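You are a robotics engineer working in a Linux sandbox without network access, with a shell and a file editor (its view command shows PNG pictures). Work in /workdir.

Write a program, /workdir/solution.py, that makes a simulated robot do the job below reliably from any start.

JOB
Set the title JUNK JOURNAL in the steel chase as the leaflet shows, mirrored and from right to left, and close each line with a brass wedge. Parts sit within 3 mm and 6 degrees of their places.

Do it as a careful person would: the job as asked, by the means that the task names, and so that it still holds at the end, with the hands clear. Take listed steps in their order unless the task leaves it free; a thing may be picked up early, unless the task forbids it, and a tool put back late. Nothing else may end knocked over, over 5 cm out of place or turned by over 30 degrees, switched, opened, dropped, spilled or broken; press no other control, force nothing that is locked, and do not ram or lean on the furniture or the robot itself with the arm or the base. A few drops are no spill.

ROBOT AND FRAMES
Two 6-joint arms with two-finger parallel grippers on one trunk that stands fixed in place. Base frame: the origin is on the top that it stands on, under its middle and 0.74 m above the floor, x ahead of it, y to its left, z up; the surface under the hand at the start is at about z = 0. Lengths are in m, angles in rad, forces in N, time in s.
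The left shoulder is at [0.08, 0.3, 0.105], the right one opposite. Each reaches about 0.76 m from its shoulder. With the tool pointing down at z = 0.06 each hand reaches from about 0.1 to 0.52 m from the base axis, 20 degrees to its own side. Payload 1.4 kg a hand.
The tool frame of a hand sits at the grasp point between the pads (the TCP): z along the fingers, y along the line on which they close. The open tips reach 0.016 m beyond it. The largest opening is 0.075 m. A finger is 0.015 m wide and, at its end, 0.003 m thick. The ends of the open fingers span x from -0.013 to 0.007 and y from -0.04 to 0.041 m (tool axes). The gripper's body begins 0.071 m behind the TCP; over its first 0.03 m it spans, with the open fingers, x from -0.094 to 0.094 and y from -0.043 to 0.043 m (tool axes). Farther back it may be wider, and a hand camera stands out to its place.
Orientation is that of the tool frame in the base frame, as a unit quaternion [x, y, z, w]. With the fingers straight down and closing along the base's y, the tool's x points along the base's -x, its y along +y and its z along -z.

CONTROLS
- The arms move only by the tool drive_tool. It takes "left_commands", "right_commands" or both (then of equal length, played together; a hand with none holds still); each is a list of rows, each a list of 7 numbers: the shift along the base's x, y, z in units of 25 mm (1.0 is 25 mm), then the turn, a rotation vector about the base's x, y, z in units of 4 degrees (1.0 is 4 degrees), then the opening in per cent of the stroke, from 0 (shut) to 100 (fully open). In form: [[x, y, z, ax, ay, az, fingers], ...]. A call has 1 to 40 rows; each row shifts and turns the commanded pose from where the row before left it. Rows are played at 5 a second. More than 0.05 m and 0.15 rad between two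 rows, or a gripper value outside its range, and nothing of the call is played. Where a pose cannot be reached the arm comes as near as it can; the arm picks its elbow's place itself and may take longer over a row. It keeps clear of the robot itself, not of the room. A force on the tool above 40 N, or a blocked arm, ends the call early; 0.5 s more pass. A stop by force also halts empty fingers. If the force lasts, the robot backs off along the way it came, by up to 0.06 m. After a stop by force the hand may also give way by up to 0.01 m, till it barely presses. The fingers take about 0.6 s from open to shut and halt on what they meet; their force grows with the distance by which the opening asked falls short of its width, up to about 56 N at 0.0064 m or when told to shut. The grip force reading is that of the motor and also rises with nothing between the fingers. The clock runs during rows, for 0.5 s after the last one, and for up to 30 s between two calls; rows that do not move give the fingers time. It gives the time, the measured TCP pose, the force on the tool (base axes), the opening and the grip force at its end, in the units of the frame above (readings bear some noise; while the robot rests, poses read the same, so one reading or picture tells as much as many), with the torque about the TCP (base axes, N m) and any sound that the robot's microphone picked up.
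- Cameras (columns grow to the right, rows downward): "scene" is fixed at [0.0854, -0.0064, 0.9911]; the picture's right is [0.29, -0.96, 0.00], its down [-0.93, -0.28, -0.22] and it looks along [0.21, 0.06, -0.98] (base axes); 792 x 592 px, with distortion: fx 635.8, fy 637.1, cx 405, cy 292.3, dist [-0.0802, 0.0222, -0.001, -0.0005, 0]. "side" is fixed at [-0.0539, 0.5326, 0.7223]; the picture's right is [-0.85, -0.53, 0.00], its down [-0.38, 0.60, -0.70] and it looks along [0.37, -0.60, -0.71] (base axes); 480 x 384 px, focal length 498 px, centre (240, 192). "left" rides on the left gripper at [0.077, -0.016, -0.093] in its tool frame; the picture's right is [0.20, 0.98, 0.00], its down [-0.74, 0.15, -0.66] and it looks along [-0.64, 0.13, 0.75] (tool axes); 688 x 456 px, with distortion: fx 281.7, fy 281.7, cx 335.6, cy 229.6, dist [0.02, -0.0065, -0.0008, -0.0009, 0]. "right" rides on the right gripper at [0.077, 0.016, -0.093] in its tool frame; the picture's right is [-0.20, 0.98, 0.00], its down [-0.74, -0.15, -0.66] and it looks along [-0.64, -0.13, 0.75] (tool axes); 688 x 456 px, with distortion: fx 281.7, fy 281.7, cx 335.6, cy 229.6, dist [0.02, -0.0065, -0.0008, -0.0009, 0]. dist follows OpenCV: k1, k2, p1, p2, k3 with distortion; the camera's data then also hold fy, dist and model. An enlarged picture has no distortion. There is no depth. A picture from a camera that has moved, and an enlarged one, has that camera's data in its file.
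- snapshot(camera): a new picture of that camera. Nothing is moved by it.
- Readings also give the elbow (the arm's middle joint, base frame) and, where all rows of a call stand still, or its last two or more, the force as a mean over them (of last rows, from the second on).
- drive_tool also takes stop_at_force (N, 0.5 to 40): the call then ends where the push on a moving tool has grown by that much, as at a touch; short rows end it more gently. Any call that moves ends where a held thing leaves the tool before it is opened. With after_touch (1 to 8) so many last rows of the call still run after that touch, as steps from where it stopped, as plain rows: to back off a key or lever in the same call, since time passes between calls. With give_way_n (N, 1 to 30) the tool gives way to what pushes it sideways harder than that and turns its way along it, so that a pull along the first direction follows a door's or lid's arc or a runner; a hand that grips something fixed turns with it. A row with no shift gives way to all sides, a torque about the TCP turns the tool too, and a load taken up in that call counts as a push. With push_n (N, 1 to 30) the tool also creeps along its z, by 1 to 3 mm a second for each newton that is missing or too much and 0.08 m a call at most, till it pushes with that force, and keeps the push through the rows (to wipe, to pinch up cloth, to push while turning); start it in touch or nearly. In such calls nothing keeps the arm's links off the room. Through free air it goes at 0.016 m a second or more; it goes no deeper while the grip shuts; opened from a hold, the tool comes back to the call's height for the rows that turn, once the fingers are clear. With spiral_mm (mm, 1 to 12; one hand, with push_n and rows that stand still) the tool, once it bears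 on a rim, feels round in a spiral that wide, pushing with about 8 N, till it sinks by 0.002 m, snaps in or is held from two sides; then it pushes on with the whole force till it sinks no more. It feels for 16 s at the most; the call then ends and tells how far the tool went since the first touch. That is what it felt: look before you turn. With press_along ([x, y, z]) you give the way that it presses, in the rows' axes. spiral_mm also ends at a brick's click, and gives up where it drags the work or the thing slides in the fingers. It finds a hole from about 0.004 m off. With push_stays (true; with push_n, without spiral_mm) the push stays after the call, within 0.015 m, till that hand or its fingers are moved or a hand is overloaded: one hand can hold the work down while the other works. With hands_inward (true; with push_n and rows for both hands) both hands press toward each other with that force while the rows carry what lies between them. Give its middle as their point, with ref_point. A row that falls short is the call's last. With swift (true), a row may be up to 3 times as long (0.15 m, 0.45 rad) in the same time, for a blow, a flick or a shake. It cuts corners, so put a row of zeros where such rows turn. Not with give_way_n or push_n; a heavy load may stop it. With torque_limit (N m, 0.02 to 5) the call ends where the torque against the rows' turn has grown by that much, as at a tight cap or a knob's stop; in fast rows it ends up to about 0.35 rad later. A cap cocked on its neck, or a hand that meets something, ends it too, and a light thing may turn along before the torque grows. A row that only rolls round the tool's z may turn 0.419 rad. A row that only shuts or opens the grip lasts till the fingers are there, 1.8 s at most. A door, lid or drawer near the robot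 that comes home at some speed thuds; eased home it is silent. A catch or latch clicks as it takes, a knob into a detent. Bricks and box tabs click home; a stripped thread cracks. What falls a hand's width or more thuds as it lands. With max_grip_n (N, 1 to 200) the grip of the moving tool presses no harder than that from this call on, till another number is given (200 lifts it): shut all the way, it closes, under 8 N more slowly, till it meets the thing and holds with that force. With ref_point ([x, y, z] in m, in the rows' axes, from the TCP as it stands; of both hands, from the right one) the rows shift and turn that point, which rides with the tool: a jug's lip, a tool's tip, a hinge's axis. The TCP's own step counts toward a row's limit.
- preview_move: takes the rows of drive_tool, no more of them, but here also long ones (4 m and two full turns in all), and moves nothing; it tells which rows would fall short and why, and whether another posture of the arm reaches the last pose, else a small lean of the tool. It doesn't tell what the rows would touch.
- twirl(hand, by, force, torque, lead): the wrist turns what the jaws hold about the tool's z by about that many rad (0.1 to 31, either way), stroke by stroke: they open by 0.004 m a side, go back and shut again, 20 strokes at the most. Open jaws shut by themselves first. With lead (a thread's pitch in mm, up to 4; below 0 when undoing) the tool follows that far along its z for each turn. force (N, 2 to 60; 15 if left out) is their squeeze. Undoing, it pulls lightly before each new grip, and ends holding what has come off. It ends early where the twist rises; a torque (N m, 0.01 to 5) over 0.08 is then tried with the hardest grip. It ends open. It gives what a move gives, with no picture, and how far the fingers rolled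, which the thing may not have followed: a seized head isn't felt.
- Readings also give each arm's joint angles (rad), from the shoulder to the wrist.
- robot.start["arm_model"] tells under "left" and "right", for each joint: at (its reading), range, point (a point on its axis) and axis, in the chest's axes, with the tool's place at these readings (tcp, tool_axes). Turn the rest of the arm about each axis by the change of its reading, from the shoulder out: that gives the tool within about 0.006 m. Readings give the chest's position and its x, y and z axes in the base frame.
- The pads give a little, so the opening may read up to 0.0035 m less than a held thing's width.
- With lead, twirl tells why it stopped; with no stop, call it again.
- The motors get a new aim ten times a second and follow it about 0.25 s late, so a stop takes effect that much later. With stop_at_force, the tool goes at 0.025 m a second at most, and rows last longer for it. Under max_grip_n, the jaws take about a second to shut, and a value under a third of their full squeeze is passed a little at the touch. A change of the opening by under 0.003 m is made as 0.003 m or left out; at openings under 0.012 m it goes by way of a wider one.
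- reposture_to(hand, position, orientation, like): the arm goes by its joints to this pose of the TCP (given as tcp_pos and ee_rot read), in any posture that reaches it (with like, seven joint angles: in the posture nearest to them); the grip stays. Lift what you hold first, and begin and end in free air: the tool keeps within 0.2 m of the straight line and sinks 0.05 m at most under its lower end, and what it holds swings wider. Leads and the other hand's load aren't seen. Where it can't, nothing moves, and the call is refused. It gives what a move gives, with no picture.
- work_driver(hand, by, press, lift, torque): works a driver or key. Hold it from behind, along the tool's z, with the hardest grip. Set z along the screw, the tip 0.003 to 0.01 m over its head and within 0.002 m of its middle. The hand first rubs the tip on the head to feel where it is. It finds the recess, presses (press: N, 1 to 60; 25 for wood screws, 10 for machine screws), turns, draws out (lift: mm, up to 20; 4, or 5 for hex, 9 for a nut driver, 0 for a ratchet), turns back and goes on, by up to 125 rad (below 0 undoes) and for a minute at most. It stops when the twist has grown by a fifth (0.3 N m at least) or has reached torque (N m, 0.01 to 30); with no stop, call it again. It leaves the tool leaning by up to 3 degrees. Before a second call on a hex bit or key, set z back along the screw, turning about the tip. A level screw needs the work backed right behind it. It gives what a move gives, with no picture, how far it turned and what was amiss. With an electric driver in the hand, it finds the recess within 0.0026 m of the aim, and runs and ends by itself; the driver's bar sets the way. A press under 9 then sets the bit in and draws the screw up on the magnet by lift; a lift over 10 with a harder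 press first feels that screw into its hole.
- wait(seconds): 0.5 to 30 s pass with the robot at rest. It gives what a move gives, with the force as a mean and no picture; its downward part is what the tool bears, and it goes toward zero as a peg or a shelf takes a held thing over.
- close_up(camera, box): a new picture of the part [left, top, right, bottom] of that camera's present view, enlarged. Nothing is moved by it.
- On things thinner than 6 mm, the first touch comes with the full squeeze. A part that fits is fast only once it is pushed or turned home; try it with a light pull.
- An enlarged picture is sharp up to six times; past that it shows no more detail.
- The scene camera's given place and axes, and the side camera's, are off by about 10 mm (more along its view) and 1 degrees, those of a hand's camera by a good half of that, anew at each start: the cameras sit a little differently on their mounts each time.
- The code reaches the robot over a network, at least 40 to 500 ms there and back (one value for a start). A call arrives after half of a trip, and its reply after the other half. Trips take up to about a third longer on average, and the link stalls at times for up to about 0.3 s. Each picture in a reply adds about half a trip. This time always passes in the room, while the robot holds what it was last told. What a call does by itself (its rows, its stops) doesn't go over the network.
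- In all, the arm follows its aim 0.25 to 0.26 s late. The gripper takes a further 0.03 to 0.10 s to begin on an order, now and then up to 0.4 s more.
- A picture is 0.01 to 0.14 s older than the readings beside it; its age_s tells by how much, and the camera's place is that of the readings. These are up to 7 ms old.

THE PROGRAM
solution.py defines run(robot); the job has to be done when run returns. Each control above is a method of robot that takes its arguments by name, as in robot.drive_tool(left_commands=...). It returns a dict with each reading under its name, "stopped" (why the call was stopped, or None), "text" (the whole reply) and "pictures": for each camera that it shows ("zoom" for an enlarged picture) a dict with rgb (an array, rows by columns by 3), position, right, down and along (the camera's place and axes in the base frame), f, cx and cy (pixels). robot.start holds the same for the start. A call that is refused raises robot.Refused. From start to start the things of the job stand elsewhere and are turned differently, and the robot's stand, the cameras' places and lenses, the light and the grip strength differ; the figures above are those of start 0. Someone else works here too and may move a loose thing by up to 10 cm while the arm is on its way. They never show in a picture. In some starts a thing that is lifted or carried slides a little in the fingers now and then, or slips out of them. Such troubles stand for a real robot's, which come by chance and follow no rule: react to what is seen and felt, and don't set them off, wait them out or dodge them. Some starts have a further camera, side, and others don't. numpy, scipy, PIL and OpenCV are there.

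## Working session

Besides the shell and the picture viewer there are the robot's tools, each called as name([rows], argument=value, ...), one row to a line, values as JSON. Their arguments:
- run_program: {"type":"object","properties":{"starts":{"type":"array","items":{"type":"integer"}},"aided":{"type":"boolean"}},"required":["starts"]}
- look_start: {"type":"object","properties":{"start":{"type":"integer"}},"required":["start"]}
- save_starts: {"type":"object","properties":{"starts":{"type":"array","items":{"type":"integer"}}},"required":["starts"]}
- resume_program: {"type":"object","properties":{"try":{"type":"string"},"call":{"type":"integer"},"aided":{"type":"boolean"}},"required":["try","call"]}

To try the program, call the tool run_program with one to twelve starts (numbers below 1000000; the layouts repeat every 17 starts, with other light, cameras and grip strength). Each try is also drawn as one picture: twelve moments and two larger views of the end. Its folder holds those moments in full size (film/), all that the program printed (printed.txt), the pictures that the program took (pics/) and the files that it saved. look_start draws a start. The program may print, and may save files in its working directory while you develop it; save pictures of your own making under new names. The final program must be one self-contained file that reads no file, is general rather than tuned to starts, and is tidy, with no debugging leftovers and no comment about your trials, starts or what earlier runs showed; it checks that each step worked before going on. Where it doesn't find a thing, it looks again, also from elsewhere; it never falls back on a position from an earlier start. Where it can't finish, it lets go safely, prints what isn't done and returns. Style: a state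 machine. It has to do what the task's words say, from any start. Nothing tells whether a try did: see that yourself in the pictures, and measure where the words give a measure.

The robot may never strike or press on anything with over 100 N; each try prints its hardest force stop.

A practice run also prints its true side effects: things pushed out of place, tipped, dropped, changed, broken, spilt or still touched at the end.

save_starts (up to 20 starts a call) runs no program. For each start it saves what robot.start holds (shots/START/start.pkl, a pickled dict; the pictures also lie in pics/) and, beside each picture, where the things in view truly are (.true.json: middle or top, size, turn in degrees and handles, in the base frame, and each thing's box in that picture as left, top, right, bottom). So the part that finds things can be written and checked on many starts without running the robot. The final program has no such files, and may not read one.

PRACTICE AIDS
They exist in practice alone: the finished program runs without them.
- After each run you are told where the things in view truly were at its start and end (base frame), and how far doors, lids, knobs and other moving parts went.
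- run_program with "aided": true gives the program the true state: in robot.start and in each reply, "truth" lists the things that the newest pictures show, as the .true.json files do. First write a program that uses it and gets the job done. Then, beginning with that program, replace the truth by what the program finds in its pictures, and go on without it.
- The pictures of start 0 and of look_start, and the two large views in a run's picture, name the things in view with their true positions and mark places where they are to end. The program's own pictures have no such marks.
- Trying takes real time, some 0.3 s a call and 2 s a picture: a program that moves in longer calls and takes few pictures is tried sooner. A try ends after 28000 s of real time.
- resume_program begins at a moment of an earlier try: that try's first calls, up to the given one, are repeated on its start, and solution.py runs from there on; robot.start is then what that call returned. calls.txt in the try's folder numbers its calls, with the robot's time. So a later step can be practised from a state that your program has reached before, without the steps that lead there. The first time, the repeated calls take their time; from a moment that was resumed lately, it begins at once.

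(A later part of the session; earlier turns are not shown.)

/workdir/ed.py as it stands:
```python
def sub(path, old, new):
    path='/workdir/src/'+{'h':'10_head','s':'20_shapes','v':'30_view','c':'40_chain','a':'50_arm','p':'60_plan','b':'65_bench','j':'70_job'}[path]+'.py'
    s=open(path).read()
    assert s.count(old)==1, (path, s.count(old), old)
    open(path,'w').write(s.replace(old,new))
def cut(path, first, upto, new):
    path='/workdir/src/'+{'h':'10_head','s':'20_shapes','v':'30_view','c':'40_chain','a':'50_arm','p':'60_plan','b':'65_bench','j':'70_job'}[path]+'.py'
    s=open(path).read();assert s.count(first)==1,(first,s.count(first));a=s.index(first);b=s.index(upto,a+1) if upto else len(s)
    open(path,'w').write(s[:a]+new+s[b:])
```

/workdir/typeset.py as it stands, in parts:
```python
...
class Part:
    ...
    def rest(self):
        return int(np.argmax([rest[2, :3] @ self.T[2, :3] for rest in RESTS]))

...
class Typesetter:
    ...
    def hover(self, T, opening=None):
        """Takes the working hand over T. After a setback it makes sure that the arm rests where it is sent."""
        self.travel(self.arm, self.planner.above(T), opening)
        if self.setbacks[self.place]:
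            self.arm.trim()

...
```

```bash
cd /workdir && cat src/50_arm.py src/65_bench.py
```

```text
# ---------------------------------------------------------------- driving and calibrating the arms

SIDES = ("left", "right")
DEAD_BAND = np.array([5, 12, 11, 5, 7, 5]) * 1e-3
TREMOR_SIGNS = np.array([1, 1, -1, 1, 1, 1])
TRAVEL_HEIGHT = 58 * MM


class Interrupted(Exception):
    """A move ended before its last row."""


class Calibration:
    """A Kalman filter for each arm's joint offsets and camera mount, and for the chase's place."""
    CHASE = slice(24, 27)

    def __init__(self):
        arm = [0.015] * 3 + [0.035] * 3 + [0.3 * MM] * 3 + [0.008] * 3
        self.state = np.zeros(27)
        self.covariance = np.diag(np.square(arm + arm + [0.0] * 3))

    def offsets(self, side):
        return self.state[12 * SIDES.index(side):][:6]

    def mount(self, side):
        return nudge(self.state[12 * SIDES.index(side):][6:12])

    @property
    def chase(self):
        x, y, yaw = self.state[self.CHASE]
        return pose([x, y, 0], Z * yaw)

    def put_chase(self, T, doubt):
        self.state[self.CHASE] = T[0, 3], T[1, 3], yaw_of(T)
        self.covariance[self.CHASE] = self.covariance[:, self.CHASE] = 0
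        self.covariance[self.CHASE, self.CHASE] = np.diag(np.square([doubt, doubt, 2 * doubt]))

    def update(self, residual, noise):
        """Moves the state so that residual() shrinks, unless it is too far off to be believed."""
        prior = self.state.copy()
        for _ in range(2):
            here, error, columns = self.state, residual(), []
            for step in np.eye(len(prior)) * 1e-6:
                self.state = here + step
                columns.append((residual() - error) / 1e-6)
            jacobian = np.array(columns).T
            spread = jacobian @ self.covariance @ jacobian.T + np.diag(np.square(noise))
            surprise = jacobian @ (here - prior) - error
            gain = self.covariance @ jacobian.T @ inv(spread)
            self.state = prior + gain @ surprise
        if surprise @ inv(spread) @ surprise > 50:
            self.state = prior
            return False
        self.covariance -= gain @ spread @ gain.T
        self.covariance += np.diag(np.square(([5e-4] * 6 + [0] * 6) * 2 + [0.2 * MM, 0.2 * MM, 5e-4]))
        return True


class Arm:
    """One arm. All poses are true tool poses as far as the calibration knows them."""

    def __init__(self, robot, side, calibration):
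        self.robot, self.side, self.calibration = robot, side, calibration
        self.chain = Chain(robot.start["arm_model"][side], np.array(robot.start["chest position"]))
        self.read(robot.start)
        self.command = self.joints
        self.grip = self.opening
        self.eye = Camera(robot, side)
        self.bracket = inv(self.chain.forward(self.joints)) @ self.eye.T
        self.knows_fingers = self.is_calibrated = False

    def read(self, reply):
        """Takes the joint angles from the pose reading, which is finer than their own."""
        T = pose(reply[self.side + "_tcp_pos"], Rotation.from_quat(reply[self.side + "_ee_rot"]).as_rotvec())
        self.joints = self.chain.inverse(T)
        if self.joints is None:
            self.joints = np.array(reply[self.side + "_joint angles"])[JOINTS]
        self.opening = reply[self.side + "_opening"]

    @property
    def tool(self):
        return self.chain.forward(self.joints + self.calibration.offsets(self.side))

    @property
    def camera(self):
        return self.tool @ self.calibration.mount(self.side) @ self.bracket

    def solve(self, T):
        """The joint readings at which the tool has the pose T; None if it is out of reach."""
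        joints = self.chain.inverse(T)
        if joints is None:
            return None
        joints = joints - self.calibration.offsets(self.side)
        return joints if self.chain.slack(joints) > 0.02 else None

    def rows_for(self, path):
        """The rows that lead from the present command through joint waypoints."""
        poses = [self.chain.forward(joints) for joints in [self.command, *path]]
        return [np.r_[(b[:3, 3] - a[:3, 3]) / 0.025, six_of(b @ inv(a))[3:] / (4 * DEG),
                      np.clip(100 * self.grip / FULL_OPENING, 0, 100)].tolist()
                for a, b in zip(poses, poses[1:])]

    def play(self, path, **options):
        """Sends joint waypoints as rows: one row for each, or more where they lie far apart."""
        path = self.join([self.command, *path], 30 * MM)
        rows = self.rows_for(path)
        for first in range(0, len(rows), 40):
            reply = self.robot.drive_tool(**{self.side + "_commands": rows[first:first + 40]}, **options)
            self.read(reply)
            if reply["stopped"] or "out of reach" in reply["text"]:
                self.command = self.joints
                raise Interrupted(reply["stopped"] or "the arm fell short")
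        self.command = path[-1]

    def may_follow(self, path):
        """Whether the controller, which keeps the arm off the robot's body, would follow joint waypoints."""
        rows = self.rows_for(path[::-(len(path) // 40 + 1)][::-1])
        return "fall short" not in self.robot.preview_move(**{self.side + "_commands": rows})["text"]

    def may_visit(self, *poses):
        """Whether the tool can go to these poses in turn, with some room to move at each."""
        stops = [self.solve(T) for T in poses]
        if any(joints is None for joints in stops):
            return False
        stops = [joints + margin for joints in stops for margin in (-0.03, 0.03)]
        return self.may_follow([*np.linspace(self.command, stops[0], 25)[1:], *stops[1:]])

    def ramp(self, start, end, stride):
        a, b = self.chain.forward(start), self.chain.forward(end)
        step = six_of(inv(a) @ b)
        length = max(norm(step[:3]), 0.22 * norm(step[3:]), 0.25 * np.abs(end - start).max())
        return np.linspace(start, end, int(length / stride) + 2)[1:]

    def join(self, stops, stride):
        return [joints for a, b in zip(stops, stops[1:]) for joints in self.ramp(a, b, stride)]

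    def reach(self, T):
        joints = self.solve(T)
        if joints is None:
            raise Interrupted("out of reach")
        return joints

    def move(self, T, stride=10 * MM, **options):
        """A short move. Each joint is led by its dead band, so that the tool keeps to the line."""
        start, end = self.joints, self.reach(T)
        lead = 0.8 * DEAD_BAND * np.clip((end - start) / 2e-3, -1, 1)
        self.play([start + lead, *(self.ramp(start, end, stride) + lead)], **options)

    def settle(self, *poses, is_free=True):
        """Glides through near poses and rests at the last. A dying tremor frees the joints from friction."""
        stops = [self.joints, *map(self.reach, poses)]
        path = self.join(stops, 2.5 * MM) + stops[-1:] * 12
        left = np.arange(len(path))[::-1]
        tremor = np.outer(np.minimum(0.6 + 0.125 * left, 2.1) * (-1) ** left, DEAD_BAND * TREMOR_SIGNS)
        self.play([*(path + tremor), stops[-1]])
        if is_free and (self.tool - poses[-1])[2, 3] < 4.5 * MM:
            drift = np.clip((self.joints - self.command) / DEAD_BAND, -1.2, 1.2)
            self.command = self.command + (drift - 0.65 * np.clip(drift, -0.4, 0.4)) * DEAD_BAND

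    def trim(self):
        """Comes to rest in free air, and so learns where the arm is in fact being sent."""
        self.settle(self.tool, is_free=False)
        self.command = self.joints

    def set_grip(self, opening, **options):
        self.grip = opening
        self.play([self.command] * 4, **options)

    def look(self, point=None, half=32 * MM, blockers=()):
        """A picture from the hand's camera: the whole of it, or a close-up of a point."""
        self.eye.T = self.camera
        view = self.eye.look(point, half, blockers)
        tip = np.r_[PAD, FINGER_BACK[:2], PAD[1:2] + Y * 3 * MM]
        root = np.r_[PAD[2:], FINGER_BACK[1:], FINGER_ROOT]
        for body in [*both_fingers(tip, self.opening), *both_fingers(root, self.opening), HAND_BODY[:4]]:
            view.mask(carry(self.tool, body))
        return view

    def find_fingers(self):
        """Corrects the camera's place on the hand by where it sees the open fingers."""
        self.eye.T = self.bracket
        view = self.eye.look()
        guesses = [(FINGERS, pose(unit(view.eye) * k * MM)) for k in range(-24, 25, 2)]
        across = pose(-view.eye) @ view.T
        match = locate(view, guesses, 20 * MM, [7 * MM] * 3 + [0.012] * 3, plane=across)
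        if match.support > 0.65:
            self.bracket = inv(match.T) @ self.bracket
        return match.support > 0.65

    def learn_from_chase(self, T):
        """Takes in that the camera sees the chase at T."""
        seen = inv(self.camera) @ T

        def residual():
            return six_of(inv(self.tool) @ self.calibration.chase @ inv(self.camera @ seen) @ self.tool)

        return self.calibration.update(residual, [1.2 * MM] * 3 + [0.4 * DEG] * 3)

    def learn_from_table(self, T):
        """Takes in that the camera sees a part at T which stands upright on the table."""
        seen = inv(self.camera) @ T
        self.calibration.update(lambda: (self.camera @ seen)[2, [0, 1, 3]], [DEG, DEG, 1.5 * MM])



# ---------------------------------------------------------------- what lies on the bench

SURE = 0.72
LIKELY = 0.6
# How far a fit may stray from its guess: along, then about, the shape's own axes.
ON_TABLE = [5 * MM, 5 * MM, 6 * MM, 2 * DEG, 2 * DEG, 6 * DEG]
IN_SLOT = [3 * MM, 1 * MM, 0.03 * MM, 0.1 * DEG, 0.1 * DEG, 3 * DEG]
ANYHOW = [8 * MM] * 3 + [8 * DEG] * 3


def rank_of(match):
    """A wedge's plain outline also fits a letter's block, so a letter that fits counts for more."""
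    return match.support + 0.2 * (match.shape.kind != WEDGE)


def identify(view, point):
    """The part that stands upright near a point, or None."""
    guesses = [(SHAPES[kind], pose(point * [1, 1, 0], Z * yaw * DEG))
               for kind in WIDTH for yaw in range(0, 180 if kind in SYMMETRIC else 360, 10)]
    matches = [refine(view, shape, T, ON_TABLE) for _, shape, T in search(view, guesses, 14 * MM)[:8]]
    matches = [match for match in matches if match.support > SURE and match.seen > 0.5]
    return max(matches, key=rank_of, default=None)


def evidence(view, match):
    """The length of confirmed edge less that of unconfirmed edge, in model points."""
    return (2 * match.support - 1) * len(view.edges_of(match.shape, match.T).points)


def total_evidence(views, reading):
    return sum(map(evidence, views, reading))


def find_box(view, point, kinds):
    """The best fit of a part that lies or leans in any way near a point."""
    turns = [pose(turn=Z * yaw * DEG) @ pose(turn=X * tilt * DEG) @ pose(turn=axis * np.pi / 2)
             for axis in (0 * X, Y, Z) for tilt in range(0, 360, 15) for yaw in range(0, 180, 12)]
    guesses = [(SHAPES[kind], pose(point) @ turn @ pose(-Z * BODY / 2)) for kind in kinds for turn in turns]
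    found = search(view, guesses, 16 * MM, pose(point))[:25]
    return max((refine(view, shape, T, ANYHOW) for _, shape, T in found), key=partial(evidence, view))


def reading_of(views, box, kinds):
    """The way of filling a box with a part that the views confirm best, as one match for each view."""
    readings = []
    for kind, rest, quarter in product(kinds, RESTS, range(4)):
        T = box.T @ pose(Z * BODY / 2, Z * quarter * np.pi / 2) @ rest @ pose(-Z * BODY / 2)
        plane = pose(centre_of(T))
        readings.append([locate(view, [(SHAPES[kind], T)], 6 * MM, ANYHOW, plane=plane) for view in views])
    return max(readings, key=partial(total_evidence, views))


def read_part(views, point, kinds, earlier):
    """What the views show at a point, given the reading of all but the last; empty if it is no part."""
    match = None if earlier else identify(views[0], point)
    if match and match.shape.kind != WEDGE:
        return [match]
    readings = [reading_of(views, max(earlier, key=merit_of), kinds)] if earlier else []
    if not readings or merit_of(readings[0][-1]) < 0.8:
        box = find_box(views[-1], point, kinds)
        readings += [reading_of(views, box, kinds)] if merit_of(box) > 0.5 else []
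    best = max(readings, key=partial(total_evidence, views), default=[])
    return best if any(merit_of(match) > 0.5 for match in best) else []


def shows_letter(views, reading):
    """Whether the last view leaves no doubt, since it shows the letter itself."""
    if not reading or reading[-1].shape.kind == WEDGE:
        return False
    match = reading[-1]
    return merit_of(match) > SURE and unit(views[-1].eye - centre_of(match.T)) @ match.T[:3, 2] > 0.4


def find_chase_near(view, T, spread):
    """The chase's fit at T or a little along its slots; failing that, in a wider and wider circle."""
    fits = [refine(view, CHASE, T @ pose(X * shift * MM), spread) for shift in (0, -4, 4, -8, 8)]
    match = max(fits, key=lambda fit: merit_of(fit) + 0.02 * (fit is fits[0]))
    for turns, radius in ((range(-8, 9, 2), 0.05), (range(0, 360, 3), 0.15)):
        if merit_of(match) < 0.85:
            found = locate(view, turns_of(CHASE, T, turns), radius, [10 * MM] * 3 + [3 * DEG] * 3)
            match = found if merit_of(found) > merit_of(match) + 0.1 else match
    return match


class Bench:
    """The chase, the parts that are seated in it (in its frame), the loose parts, and other things."""

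    def __init__(self):
        self.chase = np.eye(4)
        self.seated = {}
        self.loose = []
        self.clutter = []

    def move_chase(self, T):
        """Gives the chase a new pose. Loose parts that lie on it go along."""
        for part in self.loose:
            if self.is_on_chase(part.centre):
                part.T = T @ inv(self.chase) @ part.T
        self.chase = T

    @property
    def empty(self):
        return [place for place in PLACES if place not in self.seated]

    @property
    def missing(self):
        return Counter(place.kind for place in self.empty) - Counter(part.kind for part in self.loose)

    @property
    def surplus(self):
        return Counter(part.kind for part in self.loose) - Counter(place.kind for place in self.empty)

    def boxes(self, but=None):
        """The boxes of the parts, but for one loose part or place."""
        seated = [Part(place.kind, self.chase @ T) for place, T in self.seated.items() if place is not but]
        return [part.box for part in self.loose + seated if part is not but]

    def obstacles(self, but=None):
        return self.boxes(but) + [(self.chase @ T, size) for T, size in WALLS]

    def explains(self, point):
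        distance = (12 if self.is_on_chase(point) and point[2] > RIM else 19) * MM
        return any(norm(point - centre_of(T)) < distance for T, _ in self.boxes())

    def double_of(self, part):
        return next((other for other in self.loose if other.is_like(part)), None)

    def note(self, part):
        """Takes in a part that was seen closely."""
        double = self.double_of(part)
        if double:
            double.T = part.T
        elif not self.explains(part.centre):
            self.loose.append(part)

    def is_on_chase(self, point):
        return is_over(self.chase, point)

    def is_in_slot(self, T, place):
        """Whether a part at T stands in the slot so that it only has to be slid to its place."""
        return is_within(six_of(inv(self.chase @ place.T) @ T), 10, 3, 5, 10, 10, 12)

    def stand_in(self, point):
        """A vague part for what lies askew at a point of the chase."""
        return Part(next(iter(self.missing)), pose([*point[:2], FLOOR], Z * yaw_of(self.chase)), True)

    def unseat(self, place):
        self.loose.append(Part(place.kind, self.chase @ self.seated.pop(place)))

    def free_spots(self, part):
        """Clear places on the table, between the arms and the chase, to put a part down on."""
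        things = [other.centre for other in self.loose if other is not part] + self.clutter
        grid = [np.array([x, y, 0]) for x in np.arange(0.18, 0.4, 0.035)
                for y in self.chase[1, 3] * 0.7 + np.arange(-0.21, 0.22, 0.035)]
        free = [spot for spot in [part.T[:3, 3] * [1, 1, 0], *grid]
                if all(norm((spot - thing)[:2]) > 60 * MM for thing in things)
                and distance_to_box(spot[None], self.chase, CHASE_SIZE) > 45 * MM]
        spots = []
        for spot in sorted(free, key=lambda spot: norm(spot - part.centre) + abs(spot[0] - 0.24)):
            if all(norm(spot - other) > 0.08 for other in spots):
                spots.append(spot)
        return spots[:7]

    def fit_chase(self, view, in_hand=()):
        """Corrects the chase's pose by a close-up."""
        view.blockers = [*self.boxes(), *in_hand]
        match = refine(view, CHASE, self.chase, [1.5 * MM] * 3 + [0.3 * DEG] * 3)
        if match.support > 0.5:
            self.move_chase(match.T)
        return match.support > 0.5

    def anchor(self, view, in_hand=(), but=None):
        """Seen lengthwise, the chase's edges hardly tell how far along it things are; its letters do."""
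        shifts = []
        for place, T in self.seated.items():
            if place is not but and place.kind != WEDGE and view.shows(carry(self.chase @ T, Z * BODY)):
                seen = self.fit_seated(view, place, in_hand)
                shifts += [] if seen is None else [seen[0, 3] - T[0, 3]]
        shift = np.median(shifts or [0])
        self.move_chase(self.chase @ pose(X * (shift - np.clip(shift, -0.7 * MM, 0.7 * MM))))

    def fit_loose(self, view, part, radius):
        """The best match of a loose part near its pose. In a slot, the chase tells its height."""
        spread = ON_TABLE if tilt_of(part.T) < 6 * DEG else ANYHOW
        if self.is_on_chase(part.centre):
            radius, local = min(radius, 8 * MM), inv(self.chase) @ part.T
            if spread is ON_TABLE and abs(local[2, 3] - FLOOR) < 4.5 * MM and self.fit_chase(view):
                part.T, spread = self.chase @ upright(local, FLOOR), IN_SLOT
        view.blockers = self.obstacles(part)
        guesses = turns_of(part.shape, part.T, range(-10, 11, 5))
        return locate(view, guesses, radius, spread, plane=pose(part.centre))

    def fit_seated(self, view, place, in_hand=()):
        """The pose in the chase at which a close-up shows a place's part standing, or None."""
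        view.blockers = [*self.obstacles(place), *in_hand]
        guesses = turns_of(SHAPES[place.kind], self.chase @ place.T, (-4, 0, 4))
        radius, least = (4 * MM, 0.75) if place.kind == WEDGE else (9 * MM, LIKELY)
        match = locate(view, guesses, radius, IN_SLOT, tries=2)
        return inv(self.chase) @ match.T if match.support > least and match.seen > 0.25 else None
```

```bash
cd /workdir && cat src/60_plan.py; cat hook.py; cat solution_hook.py; cat solution_dev.py; cat build.sh
```

```text
# ---------------------------------------------------------------- planning

HAND_DOWN = pose(turn=Y * np.pi)
HALF_TURN = pose(turn=Z * np.pi)
GRASP_DEPTH = 11.5 * MM
ASIDE = -4 * MM
LEAFLET_SLOPE = 0.6
HAND_CLEARANCE = 18 * MM
BULK = np.vstack([HAND_BODY, *both_fingers(FINGER_ROOT, 40 * MM)])
# The turns that lay a part on its foot, on each of its four sides, and on its face,
# and how often it has to be tipped from there to stand on its foot.
RESTS = [pose(turn=turn * np.pi / 2) for turn in (0 * X, X, -X, Y, -Y, 2 * Y)]
TIPS = [0, 1, 1, 1, 1, 2]

# `hold` is the tool's pose in the part's frame, and `start` the part's pose that it is meant for.
Plan = namedtuple("Plan", "cost arm part start hold width opening goal is_final")
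COST = attrgetter("cost")


def resting(kind, rest):
    """A part's pose when it lies like that at the origin of a level surface, and the box around it."""
    size = SHAPES[kind].size
    box = np.abs(rest[:3, :3]) @ size
    return pose(Z * box[2] / 2) @ rest @ pose(-Z * size[2] / 2), box


@dataclass(eq=False)
class Place:
    """A part's place in the chase's frame. Letters enter beside it and are pushed against their neighbour."""
    kind: str
    line: Line
    T: np.ndarray

    @property
    def entry(self):
        return 0.4 * MM if self.kind == WEDGE else ASIDE

    @property
    def push(self):
        return -0.5 * MM if self.kind == WEDGE else 2 * MM

    def fits(self, T, slack=1.0):
        """Whether a part at T sits well. The slot's head stops a line before it is too far that way."""
        return is_within(six_of(inv(self.T @ pose(X * 0.7 * MM)) @ T), 2.3 * slack, 2, 1.5 * slack, 4, 4, 4.5)


@dataclass(eq=False)
class Part:
    """A letter or a wedge. If it is vague, T is an upright stand-in for a pose that is of no use."""
    kind: str
    T: np.ndarray
    is_vague: bool = False

    @property
    def shape(self):
        return SHAPES[self.kind]

    @property
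    def box(self):
        return self.T, self.shape.size

    @property
    def centre(self):
        return centre_of(self.T)

    @property
    def twins(self):
        """The poses in which the part looks as it does."""
        return [self.T, self.T @ HALF_TURN] if self.kind in SYMMETRIC else [self.T]

    def is_like(self, other):
        """Whether this is the same part, allowing for cameras that disagree about its place."""
        return self.kind == other.kind and any(
            is_within(six_of(inv(other.T) @ T), 40, 40, 40, 10, 10, 10) for T in self.twins)

    @property
    def rest(self):
        return int(np.argmax([rest[2, :3] @ self.T[2, :3] for rest in RESTS]))

    @property
    def up(self):
        """The way that its top side faces."""
        return self.T[:3, :3] @ RESTS[self.rest][2, :3]


def places_of(line):
    """The parts' places in the chase's frame: side by side, the line centred in its slot."""
    kinds, gap = line.text + WEDGE, 0.35 * MM
    edge = (sum(WIDTH[kind] + gap for kind in kinds) - gap) / 2
    for kind in kinds:
        yield Place(kind, line, pose([edge - WIDTH[kind] / 2, line.y, FLOOR]))
        edge -= WIDTH[kind] + gap


PLACES = [place for line in LINES for place in places_of(line)]


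def raised(T, height):
    return pose(Z * height) @ T


def lowest(T, points):
    return carry(T, points)[:, 2].min()


def pad_below(T, level):
    """The corners of the piece of a pad that is lower than a level, for the tool pose T."""
    pad = carry(T, PAD)
    cuts = [a + (b - a) * np.clip((level - a[2]) / max(b[2] - a[2], 1e-6), 0, 0.4)
            for a, b in (pad[[1, 2]], pad[[0, 3]])]
    return np.array([pad[0], pad[1], *cuts])


def holds_for(kind, rest):
    """Tool poses on a resting part: (hold, the width between the pads, cost, fit for the chase)."""
    lying, box = resting(kind, RESTS[rest])
    leans = range(-30, 31, 10) if rest == 0 else range(-60, 61, 10)
    depths = [GRASP_DEPTH] if rest == 0 else [GRASP_DEPTH + 4 * MM, GRASP_DEPTH - 4 * MM]
    for quarter, lean, depth in product(range(4), leans, depths):
        hold = pose(turn=Z * quarter * np.pi / 2) @ HAND_DOWN @ pose(turn=Y * lean * DEG)
        top = BODY if rest == 0 else box[2]
        hold[2, 3] = max(top - depth, 3 * MM) - lowest(hold, PAD)
        along = quarter % 2
        pad = pad_below(hold, top)[:, along]
        tip = pad[:2].mean()
        hold[along, 3] = -(tip + pad.mean()) / 2
        for_chase = rest == 0 and along == 0
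        if for_chase:
            hold[0, 3] = min(hold[0, 3], box[0] / 2 - pad.max() - 1.2 * MM)
        off_centre = abs(hold[along, 3] + tip) / box[along]
        cost = (3 if rest == 0 else 0.5) * (lean * DEG) ** 2 + 4 * max(0, off_centre - 0.15)
        yield inv(lying) @ hold, box[1 - along], cost + (depth < GRASP_DEPTH), for_chase


def release_for(kind, hold, rest):
    """The pose at the origin, and its cost, in which a held part is let go so that it comes to lie like that.

    The hand can't lean far enough to tip a part by a right angle, so the part may drop the last bit."""
    lying, _ = resting(kind, RESTS[rest])
    axis = (lying @ hold)[:3, 1]
    for tilt in (0, 10, -10, 20, -20) if abs(axis[2]) < 0.1 else ():
        T = pose(turn=axis * tilt * DEG) @ lying
        T = raised(T, -lowest(T, corners_of(SHAPES[kind].size)))
        if lowest(T @ hold, BULK) > HAND_CLEARANCE and lowest(T @ hold, PAD) > 2 * MM:
            return T, 0.05 * abs(tilt)
    return None, np.inf


def is_pinched(hold, shape):
    """Whether the tips of the pads lie on a part's side."""
    tip = carry(hold, PAD[:2].mean(axis=0) - 2 * MM * Z)
    return np.all(np.abs(tip - Z * BODY / 2) < shape.size / 2 + 3 * MM)


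def distance_to_box(points, T, size):
    """How far points lie beside a box; those above it count as far away."""
    local = carry(inv(T), points) - Z * size[2] / 2
    beside = np.abs(local) - size / 2
    distance = norm(np.maximum(beside, 0), axis=1) + np.minimum(beside.max(axis=1), 0)
    top = carry(T, Z * size[2] / 2)[2] + np.abs(T[2, :3]) @ size / 2
    return np.min(distance[points[:, 2] < top + 1 * MM], initial=1)


def is_crowded(T, boxes):
    """Whether the body of the hand would come near one of the boxes."""
    low = carry(T, BULK) - 8 * MM * Z
    return low[:, 2].min() < 2 * BODY and any(distance_to_box(low, *box) < 0.03 for box in boxes)


class Planner:
    """Chooses grasps and paths that keep the hands off the leaflets, the posts and other things."""
    FAR_EDGE = 0.47

    def __init__(self, arms):
        self.arms = arms
        self.posts = [(np.zeros(2), 0.055, 0.07), (np.zeros(2), 0.03, 0.3)]
        self.posts += [(arm.chain.points[0, :2], 0.058, 0.17) for arm in arms]
        self.snags = []

    def is_snagged(self, arm, T):
        """Whether something has gone wrong before in much the same pose of this arm."""
        return any(other is arm and is_near(T[:3, 3], [snag[:3, 3]], 20 * MM)
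                   and np.sum(T[:3, :3] * snag[:3, :3]) > 1 + 2 * np.cos(8 * DEG)
                   for other, snag in self.snags)

    def room(self, arm, T, far_edge):
        """The hand's least distance from the leaflets and posts, and the way that leads off them."""
        wrist = carry(T, arm.chain.wrist_in_tool)
        outward = unit((wrist - arm.chain.points[0]) * [1, 1, 0])
        points = np.vstack([carry(T, np.r_[BULK, PAD]), wrist + 0.09 * outward - 0.03 * Z])
        gaps = [(np.min(far_edge + LEAFLET_SLOPE * points[:, 2] - points[:, 0]), -X)]
        for centre, radius, height in self.posts:
            away = points[points[:, 2] < height, :2] - centre
            if len(away):
                gaps.append((norm(away, axis=1).min() - radius, np.r_[unit(T[:2, 3] - centre), 0]))
        return min(gaps, key=lambda gap: gap[0])

    def above(self, T):
        """The tool pose over T from which it is safe to travel with a part in the hand."""
        return raised(T, max(0, TRAVEL_HEIGHT - lowest(T, np.r_[BULK, PAD])))

    def stance(self, arm, angle):
        """An easy pose of the hand, with the arm swung outward by an angle."""
        swivel = arm.chain.points[0] * [1, 1, 0]
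        return pose(swivel, Z * np.sign(swivel[1]) * angle) @ pose([0.24, 0, 0.13]) @ HAND_DOWN

    def cost(self, arm, T, is_at_thing=True):
        """How awkward a tool pose is; infinite if it can't be taken. No leaflet stands where a thing lies."""
        if lowest(T, BULK) < HAND_CLEARANCE or lowest(T, PAD) < 2 * MM or self.is_snagged(arm, T):
            return np.inf
        postures = [arm.solve(T), arm.solve(self.above(T))]
        if any(joints is None for joints in postures):
            return np.inf
        slack = min(min(arm.chain.slack(joints), arm.chain.bend(joints) / 2 - 0.17) for joints in postures)
        gap, _ = self.room(arm, T, max(self.FAR_EDGE, is_at_thing * (T[0, 3] + 0.035)))
        if slack < 0.05 or gap < -8 * MM:
            return np.inf
        return 6 * max(0, 0.15 - slack) + 100 * max(0, 15 * MM - gap)

    def can_set(self, arm, shape, goal, hold):
        """Whether a part that is held like that can be set, clear of the rim and of its neighbour."""
        overhang = pad_below(hold, BODY)[:, 0].max() - shape.size[0] / 2
        is_clear = overhang < 3.5 * MM and lowest(hold, PAD) > RIM - FLOOR - MM
        return is_clear and arm.solve(goal @ hold) is not None

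    def opening_for(self, T, width, boxes):
        """The widest opening with which the fingers come down beside other things, and its cost."""
        pad = pad_below(T, lowest(T, PAD) + 15 * MM)
        outline = carry(inv(T), np.vstack([trace(pad, 3 * MM)[0], pad]))
        if is_crowded(T, boxes):
            return width, np.inf
        boxes = [box for box in boxes if norm(box[0][:2, 3] - T[:2, 3]) < 0.06 + norm(box[1]) / 2]
        for play in (8 * MM, 6 * MM, 4 * MM, 2.5 * MM):
            fingers = np.vstack([np.vstack(both_fingers(outline + Y * thick, width + 2 * play))
                                 for thick in (0, 5 * MM)])
            gap = min((distance_to_box(carry(T, fingers), *box) for box in boxes), default=1)
            if gap > play / 2:
                break
        return width + 2 * play, 50 * (8 * MM - play) + 600 * max(0, 1 * MM - gap)

    def plans(self, part, goal, boxes, spots, is_due):
        """Ways to bring a part to its goal, or else to a spot from which it is easier to do."""
        picks = []
        for arm, start in product(self.arms, part.twins):
            for hold, width, cost, for_chase in holds_for(part.kind, Part(part.kind, start).rest):
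                cost += self.cost(arm, start @ hold) + 0.02 * norm(six_of(inv(start) @ goal)[3:])
                if cost < np.inf:
                    span = 42 * MM if part.is_vague else width
                    opening, squeeze = self.opening_for(start @ hold, span, boxes)
                    cost += squeeze
                    picks.append(Plan(cost, arm, part, start, hold, width, opening, goal, for_chase))
        plans = [pick._replace(cost=pick.cost + self.cost(pick.arm, goal @ pick.hold))
                 for pick in picks if pick.is_final and is_due and not part.is_vague]
        if min((plan.cost for plan in plans), default=np.inf) > 2.5:
            plans += self.detours(part, picks, goal, boxes, spots)
        return [plan for plan in plans if plan.cost < np.inf]

    def next_holds(self, kind, rest, goal):
        """The best few (cost, arm, hold) with which a part that lies like that is brought further."""
        options = []
        for arm, (hold, _, cost, for_chase) in product(self.arms, holds_for(kind, rest)):
            if for_chase:
                options.append((cost + self.cost(arm, goal @ hold), arm, hold))
            elif rest:
                better = [other for other in range(6) if TIPS[other] < TIPS[rest]]
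                cost += min(release_for(kind, hold, other)[1] for other in better)
                options.append((cost + 4 * TIPS[rest], arm, hold))
        return sorted(options, key=lambda option: option[0])[:8 if rest else 4]

    def detours(self, part, picks, goal, boxes, spots):
        """Plans that put the part down again: turned, nearer to an arm, or tipped toward upright."""
        for rest in (rest for rest in range(6) if TIPS[rest] <= TIPS[part.rest]):
            lying, _ = resting(part.kind, RESTS[rest])
            releases = ((pick, *release_for(part.kind, pick.hold, rest)) for pick in picks)
            able = sorted((pick._replace(cost=pick.cost + cost, goal=T, is_final=False)
                           for pick, T, cost in releases if pick.cost + cost < np.inf), key=COST)
            holds = self.next_holds(part.kind, rest, goal) if able else []
            for spot, yaw in product(spots, np.arange(12) * 30 * DEG):
                stop = pose(spot, Z * yaw)
                onward = min((cost + self.cost(arm, stop @ lying @ hold) for cost, arm, hold in holds),
                             default=np.inf)
                onward += 2.5 + 2 * (norm(spot - part.T[:3, 3]) + norm(spot - goal[:3, 3]))
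                for pick in able[:8] if onward < np.inf else ():
                    tool = stop @ pick.goal @ pick.hold
                    cost = pick.cost + onward + self.cost(pick.arm, tool)
                    if cost < np.inf and not is_crowded(tool, boxes):
                        yield pick._replace(cost=cost, goal=stop @ pick.goal)

    def viewpoints(self, arm, point, count):
        """Up to `count` tool poses from which the hand's camera sees a point, from all round it."""
        found = []
        for yaw in np.arange(12) * 30 * DEG:
            options = []
            for lean, distance in product((0, 15, -15, 30, 45), (0.11, 0.15, 0.2, 0.27)):
                T = pose(point, Z * yaw) @ HAND_DOWN @ pose(turn=Y * lean * DEG) @ pose(-Z * distance)
                if lowest(T, np.r_[BULK, PAD]) > TRAVEL_HEIGHT + 20 * MM:
                    options.append((self.cost(arm, T, False) + 10 * distance + abs(lean) * DEG, T))
            cost, T = min(options, key=lambda option: option[0])
            if cost < 3.6:
                found.append(T)
        found.sort(key=lambda T: arm.solve(T)[5])
        return [found[round(k)] for k in np.linspace(0, len(found) - 1, min(count, len(found)))]

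    def route(self, arm, T):
        """Waypoints from where the arm is to T, bent around whatever the plain way would come near."""
        path = arm.ramp(arm.joints, arm.reach(T), 20 * MM)
        waypoints = []
        for k, joints in enumerate(path[:-1]):
            between = arm.chain.forward(joints + arm.calibration.offsets(arm.side))
            gap, way = self.room(arm, between, self.FAR_EDGE)
            freedom = min(k + 1, len(path) - 1 - k) * 25 * MM
            bent = arm.solve(self.above(pose(way * np.clip(15 * MM - gap, 0, freedom)) @ between))
            waypoints.append(joints if bent is None else bent)
        waypoints.append(path[-1])
        return waypoints

"""dev only: lets parts fall on purpose to practise recovery"""
import wrap, typeset as ts, numpy as np, random
from typeset import PLACES, MM, X, raised, inv, pose, Interrupted
def make(seed,n=4):
    def hook():
        rnd=random.Random(seed);J=ts.Typesetter
        todo={k:rnd.choice(['lift','mid','over','over','low']) for k in rnd.sample(range(13),n)}
        if not any(k in todo for k in (4,12)): todo[rnd.choice((4,12))]=rnd.choice(['mid','over'])
        wrap.log('TODO',todo)
        def drop(j,how):
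            wrap.log('DROP',how,j.plan.part.kind,np.round((j.arm.tool@j.held)[:3,3]*1e3));print('test drop',how,j.plan.part.kind)
            j.arm.set_grip(40*MM);j.arm.set_grip(0);raise Interrupted('test drop')
        carry0,line0,lower0=J.carry,J.line_up,J.lower
        def carry(j):
            k=PLACES.index(j.place);how=todo.get(k)
            if how=='lift':
                del todo[k];j.travel(j.arm,raised(j.planner.above(j.arm.tool),.01));drop(j,how)
            if how=='mid':
                del todo[k];a=j.planner.above(j.arm.tool);b=j.planner.above(j.calibration.chase@j.place.T@inv(j.held))
                q=j.arm.reach(a)+(j.arm.reach(b)-j.arm.reach(a))*rnd.uniform(.3,.85)
                j.travel(j.arm,j.planner.above(j.arm.chain.forward(q)@pose(turn=X*rnd.uniform(-.3,.3))));drop(j,how)
            return carry0(j)
        def line_up(j):
            k=PLACES.index(j.place)
            if todo.get(k)=='over': del todo[k];drop(j,'over')
            return line0(j)
        def lower(j):
            k=PLACES.index(j.place)
            if todo.get(k)=='low': del todo[k];drop(j,'low')
            return lower0(j)
        J.carry,J.line_up,J.lower=carry,line_up,lower
    return hook
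import sys; sys.path.insert(0,'/workdir')
import wrap, hook
def run(robot): wrap.run(robot,hook.make(int(abs(robot.start['left_tcp_pos'][0]*1e4+robot.start['right_tcp_pos'][1]*1e6)),3))
import sys; sys.path.insert(0,'/workdir')
from wrap import run
#!/bin/bash
cd /workdir; cat src/*.py > typeset.py
```

```bash
cd /workdir && python - <<'E'
from ed import *
sub('j','''"""Takes the working hand over T. After a setback it makes sure that the arm rests where it is sent."""''','''"""Takes the working hand over T. After a setback it checks where the arm comes to rest."""''')
E
./build.sh && python lint.py; awk 'length>110' typeset.py; cp solution_hook.py solution.py; cat wrap.py | head -120
```

```text
unused arg outline eye
undefined set()
"""dev wrapper: logs states, matches and moves; saves overlays"""
import sys,time,os,pickle,traceback
sys.path.insert(0,'/workdir')
import typeset as ts, numpy as np, cv2
from typeset import MM,DEG,inv,six_of
np.set_printoptions(precision=1,suppress=True,linewidth=200)
LOG=open('log.txt','w',buffering=1)
S=dict(job=None,n=0,t=0,view=None,calls=0,truth=None)
def log(*a): print('%6.1f'%S['t'],*a,file=LOG)
def mmdeg(T): d=six_of(T);return np.r_[d[:3]*1e3,d[3:]/DEG]
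def wrap(obj,name,after=None,before=None):
    f=getattr(obj,name)
    def g(*a,**k):
        if before: before(*a,**k)
        r=f(*a,**k)
        if after: after(r,*a,**k)
        return r
    g.__name__=name
    setattr(obj,name,g)
class Robot:
    def __init__(s,r): s.r=r;s.start=r.start;s.Refused=r.Refused
    def __getattr__(s,n):
        f=getattr(s.r,n)
        def g(**k):
            r=f(**k);S['calls']+=1;S['reply']=r if 'time' in r else S.get('reply');S['t']=r.get('time',S['t'])
            if r.get('truth'): S['truth']=r['truth']
            if r.get('stopped'): log('STOPPED',r['stopped'])
            if 'heard' in r['text'] or 'sound' in r['text']: log('SOUND',[l for l in r['text'].split('\n') if 'heard' in l or 'sound' in l])
            if r.get('pictures'): S['pic']=list(r['pictures'].values())[0]
            return r
        return g
def kind(s): return 'h'+s.shape.kind if hasattr(s,'held') else getattr(s,'kind','C')
def truth_near(p):
    T=[t for t in S['truth'] or [] if 'letter' in t['name'] or 'wedge' in t['name']]
    if not T: return ''
    t=min(T,key=lambda t:np.linalg.norm(np.array(t['centre'])-p));return 'TRUE %s %s yaw %s tilt %s'%(t['name'][6:9],t['centre'],t['yaw'],t['tilt'])
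def flush():
    v=S['view']
    if v is None: return
    im=np.ascontiguousarray(v.raw['rgb'][:,:,::-1]).copy()
    best={}
    for m in v.matches:
        k=id(m.shape)
        if k not in best or ts.merit_of(m)>=ts.merit_of(best[k]): best[k]=m
    ms=sorted(best.values(),key=lambda m:-ts.merit_of(m))[:2]
    if v.state=='inspect': ms=list(best.values())
    for m,col in zip(ms,((0,0,255),)+((255,0,0),)*20):
        for u in v.project(v.edges_of(m.shape,m.T).points):
            cv2.circle(im,(int(u[0]*16),int(u[1]*16)),14,col,-1,cv2.LINE_AA,4)
    t='%d %s '%(v.n,v.state)+' '.join('%s %.2f/%.2f'%(kind(m.shape),m.support,m.seen) for m in ms[:3])
    cv2.putText(im,t,(3,18),0,.6,(0,0,0),4);cv2.putText(im,t,(3,18),0,.6,(255,255,255),1)
    cv2.imwrite('ov/%03d.jpg'%v.n,im);log('   pic',t,'call',v.call)
    if KEEP: pickle.dump(dict(tool=S['job'].arm.tool,held=S['job'].held,pic=v.raw,T=v.T,masked=np.packbits(v.masked),blockers=v.blockers,matches=[(kind(m.shape),m.T,m.support) for m in v.matches]),open('ov/%03d.pkl'%v.n,'wb'))
    S['view']=None
KEEP=True
def looked(v,*a,**k):
    flush();S['n']+=1;v.n=S['n'];v.matches=[];v.state=S.get('state');v.raw=S['pic'];v.call=S['calls'];S['view']=v
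def install():
    os.makedirs('ov',exist_ok=True)
    wrap(ts.Camera,'look',looked)
    wrap(ts,'refine',lambda m,v,*a,**k:v.matches.append(m))
    J=ts.Typesetter
    def pl(j): return ts.PLACES.index(j.place) if j.place else None
    for n in 'find_chase calibrate survey choose approach grasp carry line_up lower slide_home release set_down recover put_aside inspect finish examine fish'.split():
        def before(j,n=n,*a,**k):
            flush();S['state']=n;S['job']=j;log('==',n,pl(j),j.arm.side,'cpu %.0f'%time.process_time(),'call',S['calls'])
        wrap(J,n,before=before)
    def chose(r,j):
        p=j.plan
        if r and r.__name__ in ('approach','fish'): log('PLAN',p.part.kind,p.arm.side,'cost %.1f'%p.cost,'final' if p.is_final else 'detour to %s'%mmdeg(p.goal),'from',mmdeg(p.start),'hold',mmdeg(inv(ts.HAND_DOWN)@p.hold),'open %.0f'%(p.opening*1e3))
    wrap(J,'choose',chose)
    def stock(r,j): flush();b=j.bench;log('LOOSE',' '.join('%s%d(%d,%d,%d|%d)'%(p.kind,p.rest,*np.round(p.T[:3,3]*1e3),ts.yaw_of(p.T)/DEG) for p in b.loose),'missing',dict(b.missing),'leads',np.round(np.array(j.leads).reshape(-1,3)[:3,:2]*1e3).tolist())
    wrap(J,'survey',stock);wrap(J,'examine',stock)
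    wrap(J,'sight_chase',lambda r,j:(flush(),log('chase',r,mmdeg(j.bench.chase),'ekf',mmdeg(j.calibration.chase)[[0,1,5]],'off',j.calibration.offsets(j.arm.side)*1e3)))
    wrap(J,'sight_part',lambda r,j,p,*a,**k:(flush(),log('part',mmdeg(p.T),'hold err',mmdeg(inv(p.T@j.plan.hold)@j.arm.tool),truth_near(p.centre))))
    def was(j): S['held']=j.held
    def slip(r,j):
        ms=S['view'].matches;d=mmdeg(j.held@inv(S['held']));big=np.abs(d[:3]).max()>1.5 or np.abs(d[3:]).max()>2
        log('held',mmdeg(j.held@j.plan.hold),'kept %.2f/%.2f'%(ms[0].support,ms[0].seen),'best %.2f'%max(m.support for m in ms),'SLIP %s'%d if big else '','open %.1f'%(j.arm.opening*1e3),truth_near((j.arm.tool@j.held)[:3,3]+[0,0,.011]))
    wrap(J,'measure_slip',slip,was);wrap(J,'look_at_held',lambda r,j:S['state'] in ('carry','set_down') or log('held',mmdeg(j.held@j.plan.hold),'kept %.2f/%.2f'%r[1][2:],truth_near((j.arm.tool@j.held)[:3,3]+[0,0,.011])))
    wrap(J,'steer',lambda r,j,*a:(flush(),log('seating',mmdeg(r),'aim',mmdeg(a[-1])[:3])))
    def seat(r,b,v,p,*a): S['state'] in ('release','inspect') and log('   seat',p.kind,None if r is None else mmdeg(inv(p.T)@r)[[0,1,5]],'%.2f/%.2f'%max((m.support,m.seen) for m in v.matches[-2:]))
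    wrap(ts.Bench,'fit_seated',seat)
    wrap(J,'inspect',lambda r,j:(flush(),log('INSPECTED',' '.join('%s%s'%(p.kind,mmdeg(inv(p.T)@T)[[0,1,5]]) for p,T in j.bench.seated.items()))))
    def moved(name):
        def f(r,a,*x,**k): T=x[0] if name=='move' else x[-1];log('  ',name,'err',np.r_[(a.tool-T)[:3,3]*1e3,mmdeg(inv(T)@a.tool)[3:]],'F',np.array(S['reply'][a.side+'_force']))
        return f
    wrap(ts.Arm,'move',moved('move'),lambda *a,**k:flush());wrap(ts.Arm,'settle',moved('settle'),lambda *a,**k:flush())
    wrap(ts.Arm,'set_grip',lambda r,a,*x,**k:log('   grip %.1f force %.1f'%(a.opening*1e3,S['reply'][a.side+'_grasp_force'])))
    wrap(ts.Arm,'find_fingers',lambda r,a:log('fingers',r,mmdeg(a.bracket)))
    import builtins
    ts.print=lambda *a:(log('PRINT',*a),builtins.print(*a))
def run(robot,hook=None):
    install()
    if hook: hook()
    try: ts.run(Robot(robot))
    except Exception: log(traceback.format_exc());traceback.print_exc()
    flush();print('robot time %.0f cpu %.0f pics %d calls %d'%(S['t'],time.process_time(),S['n'],S['calls']))
```

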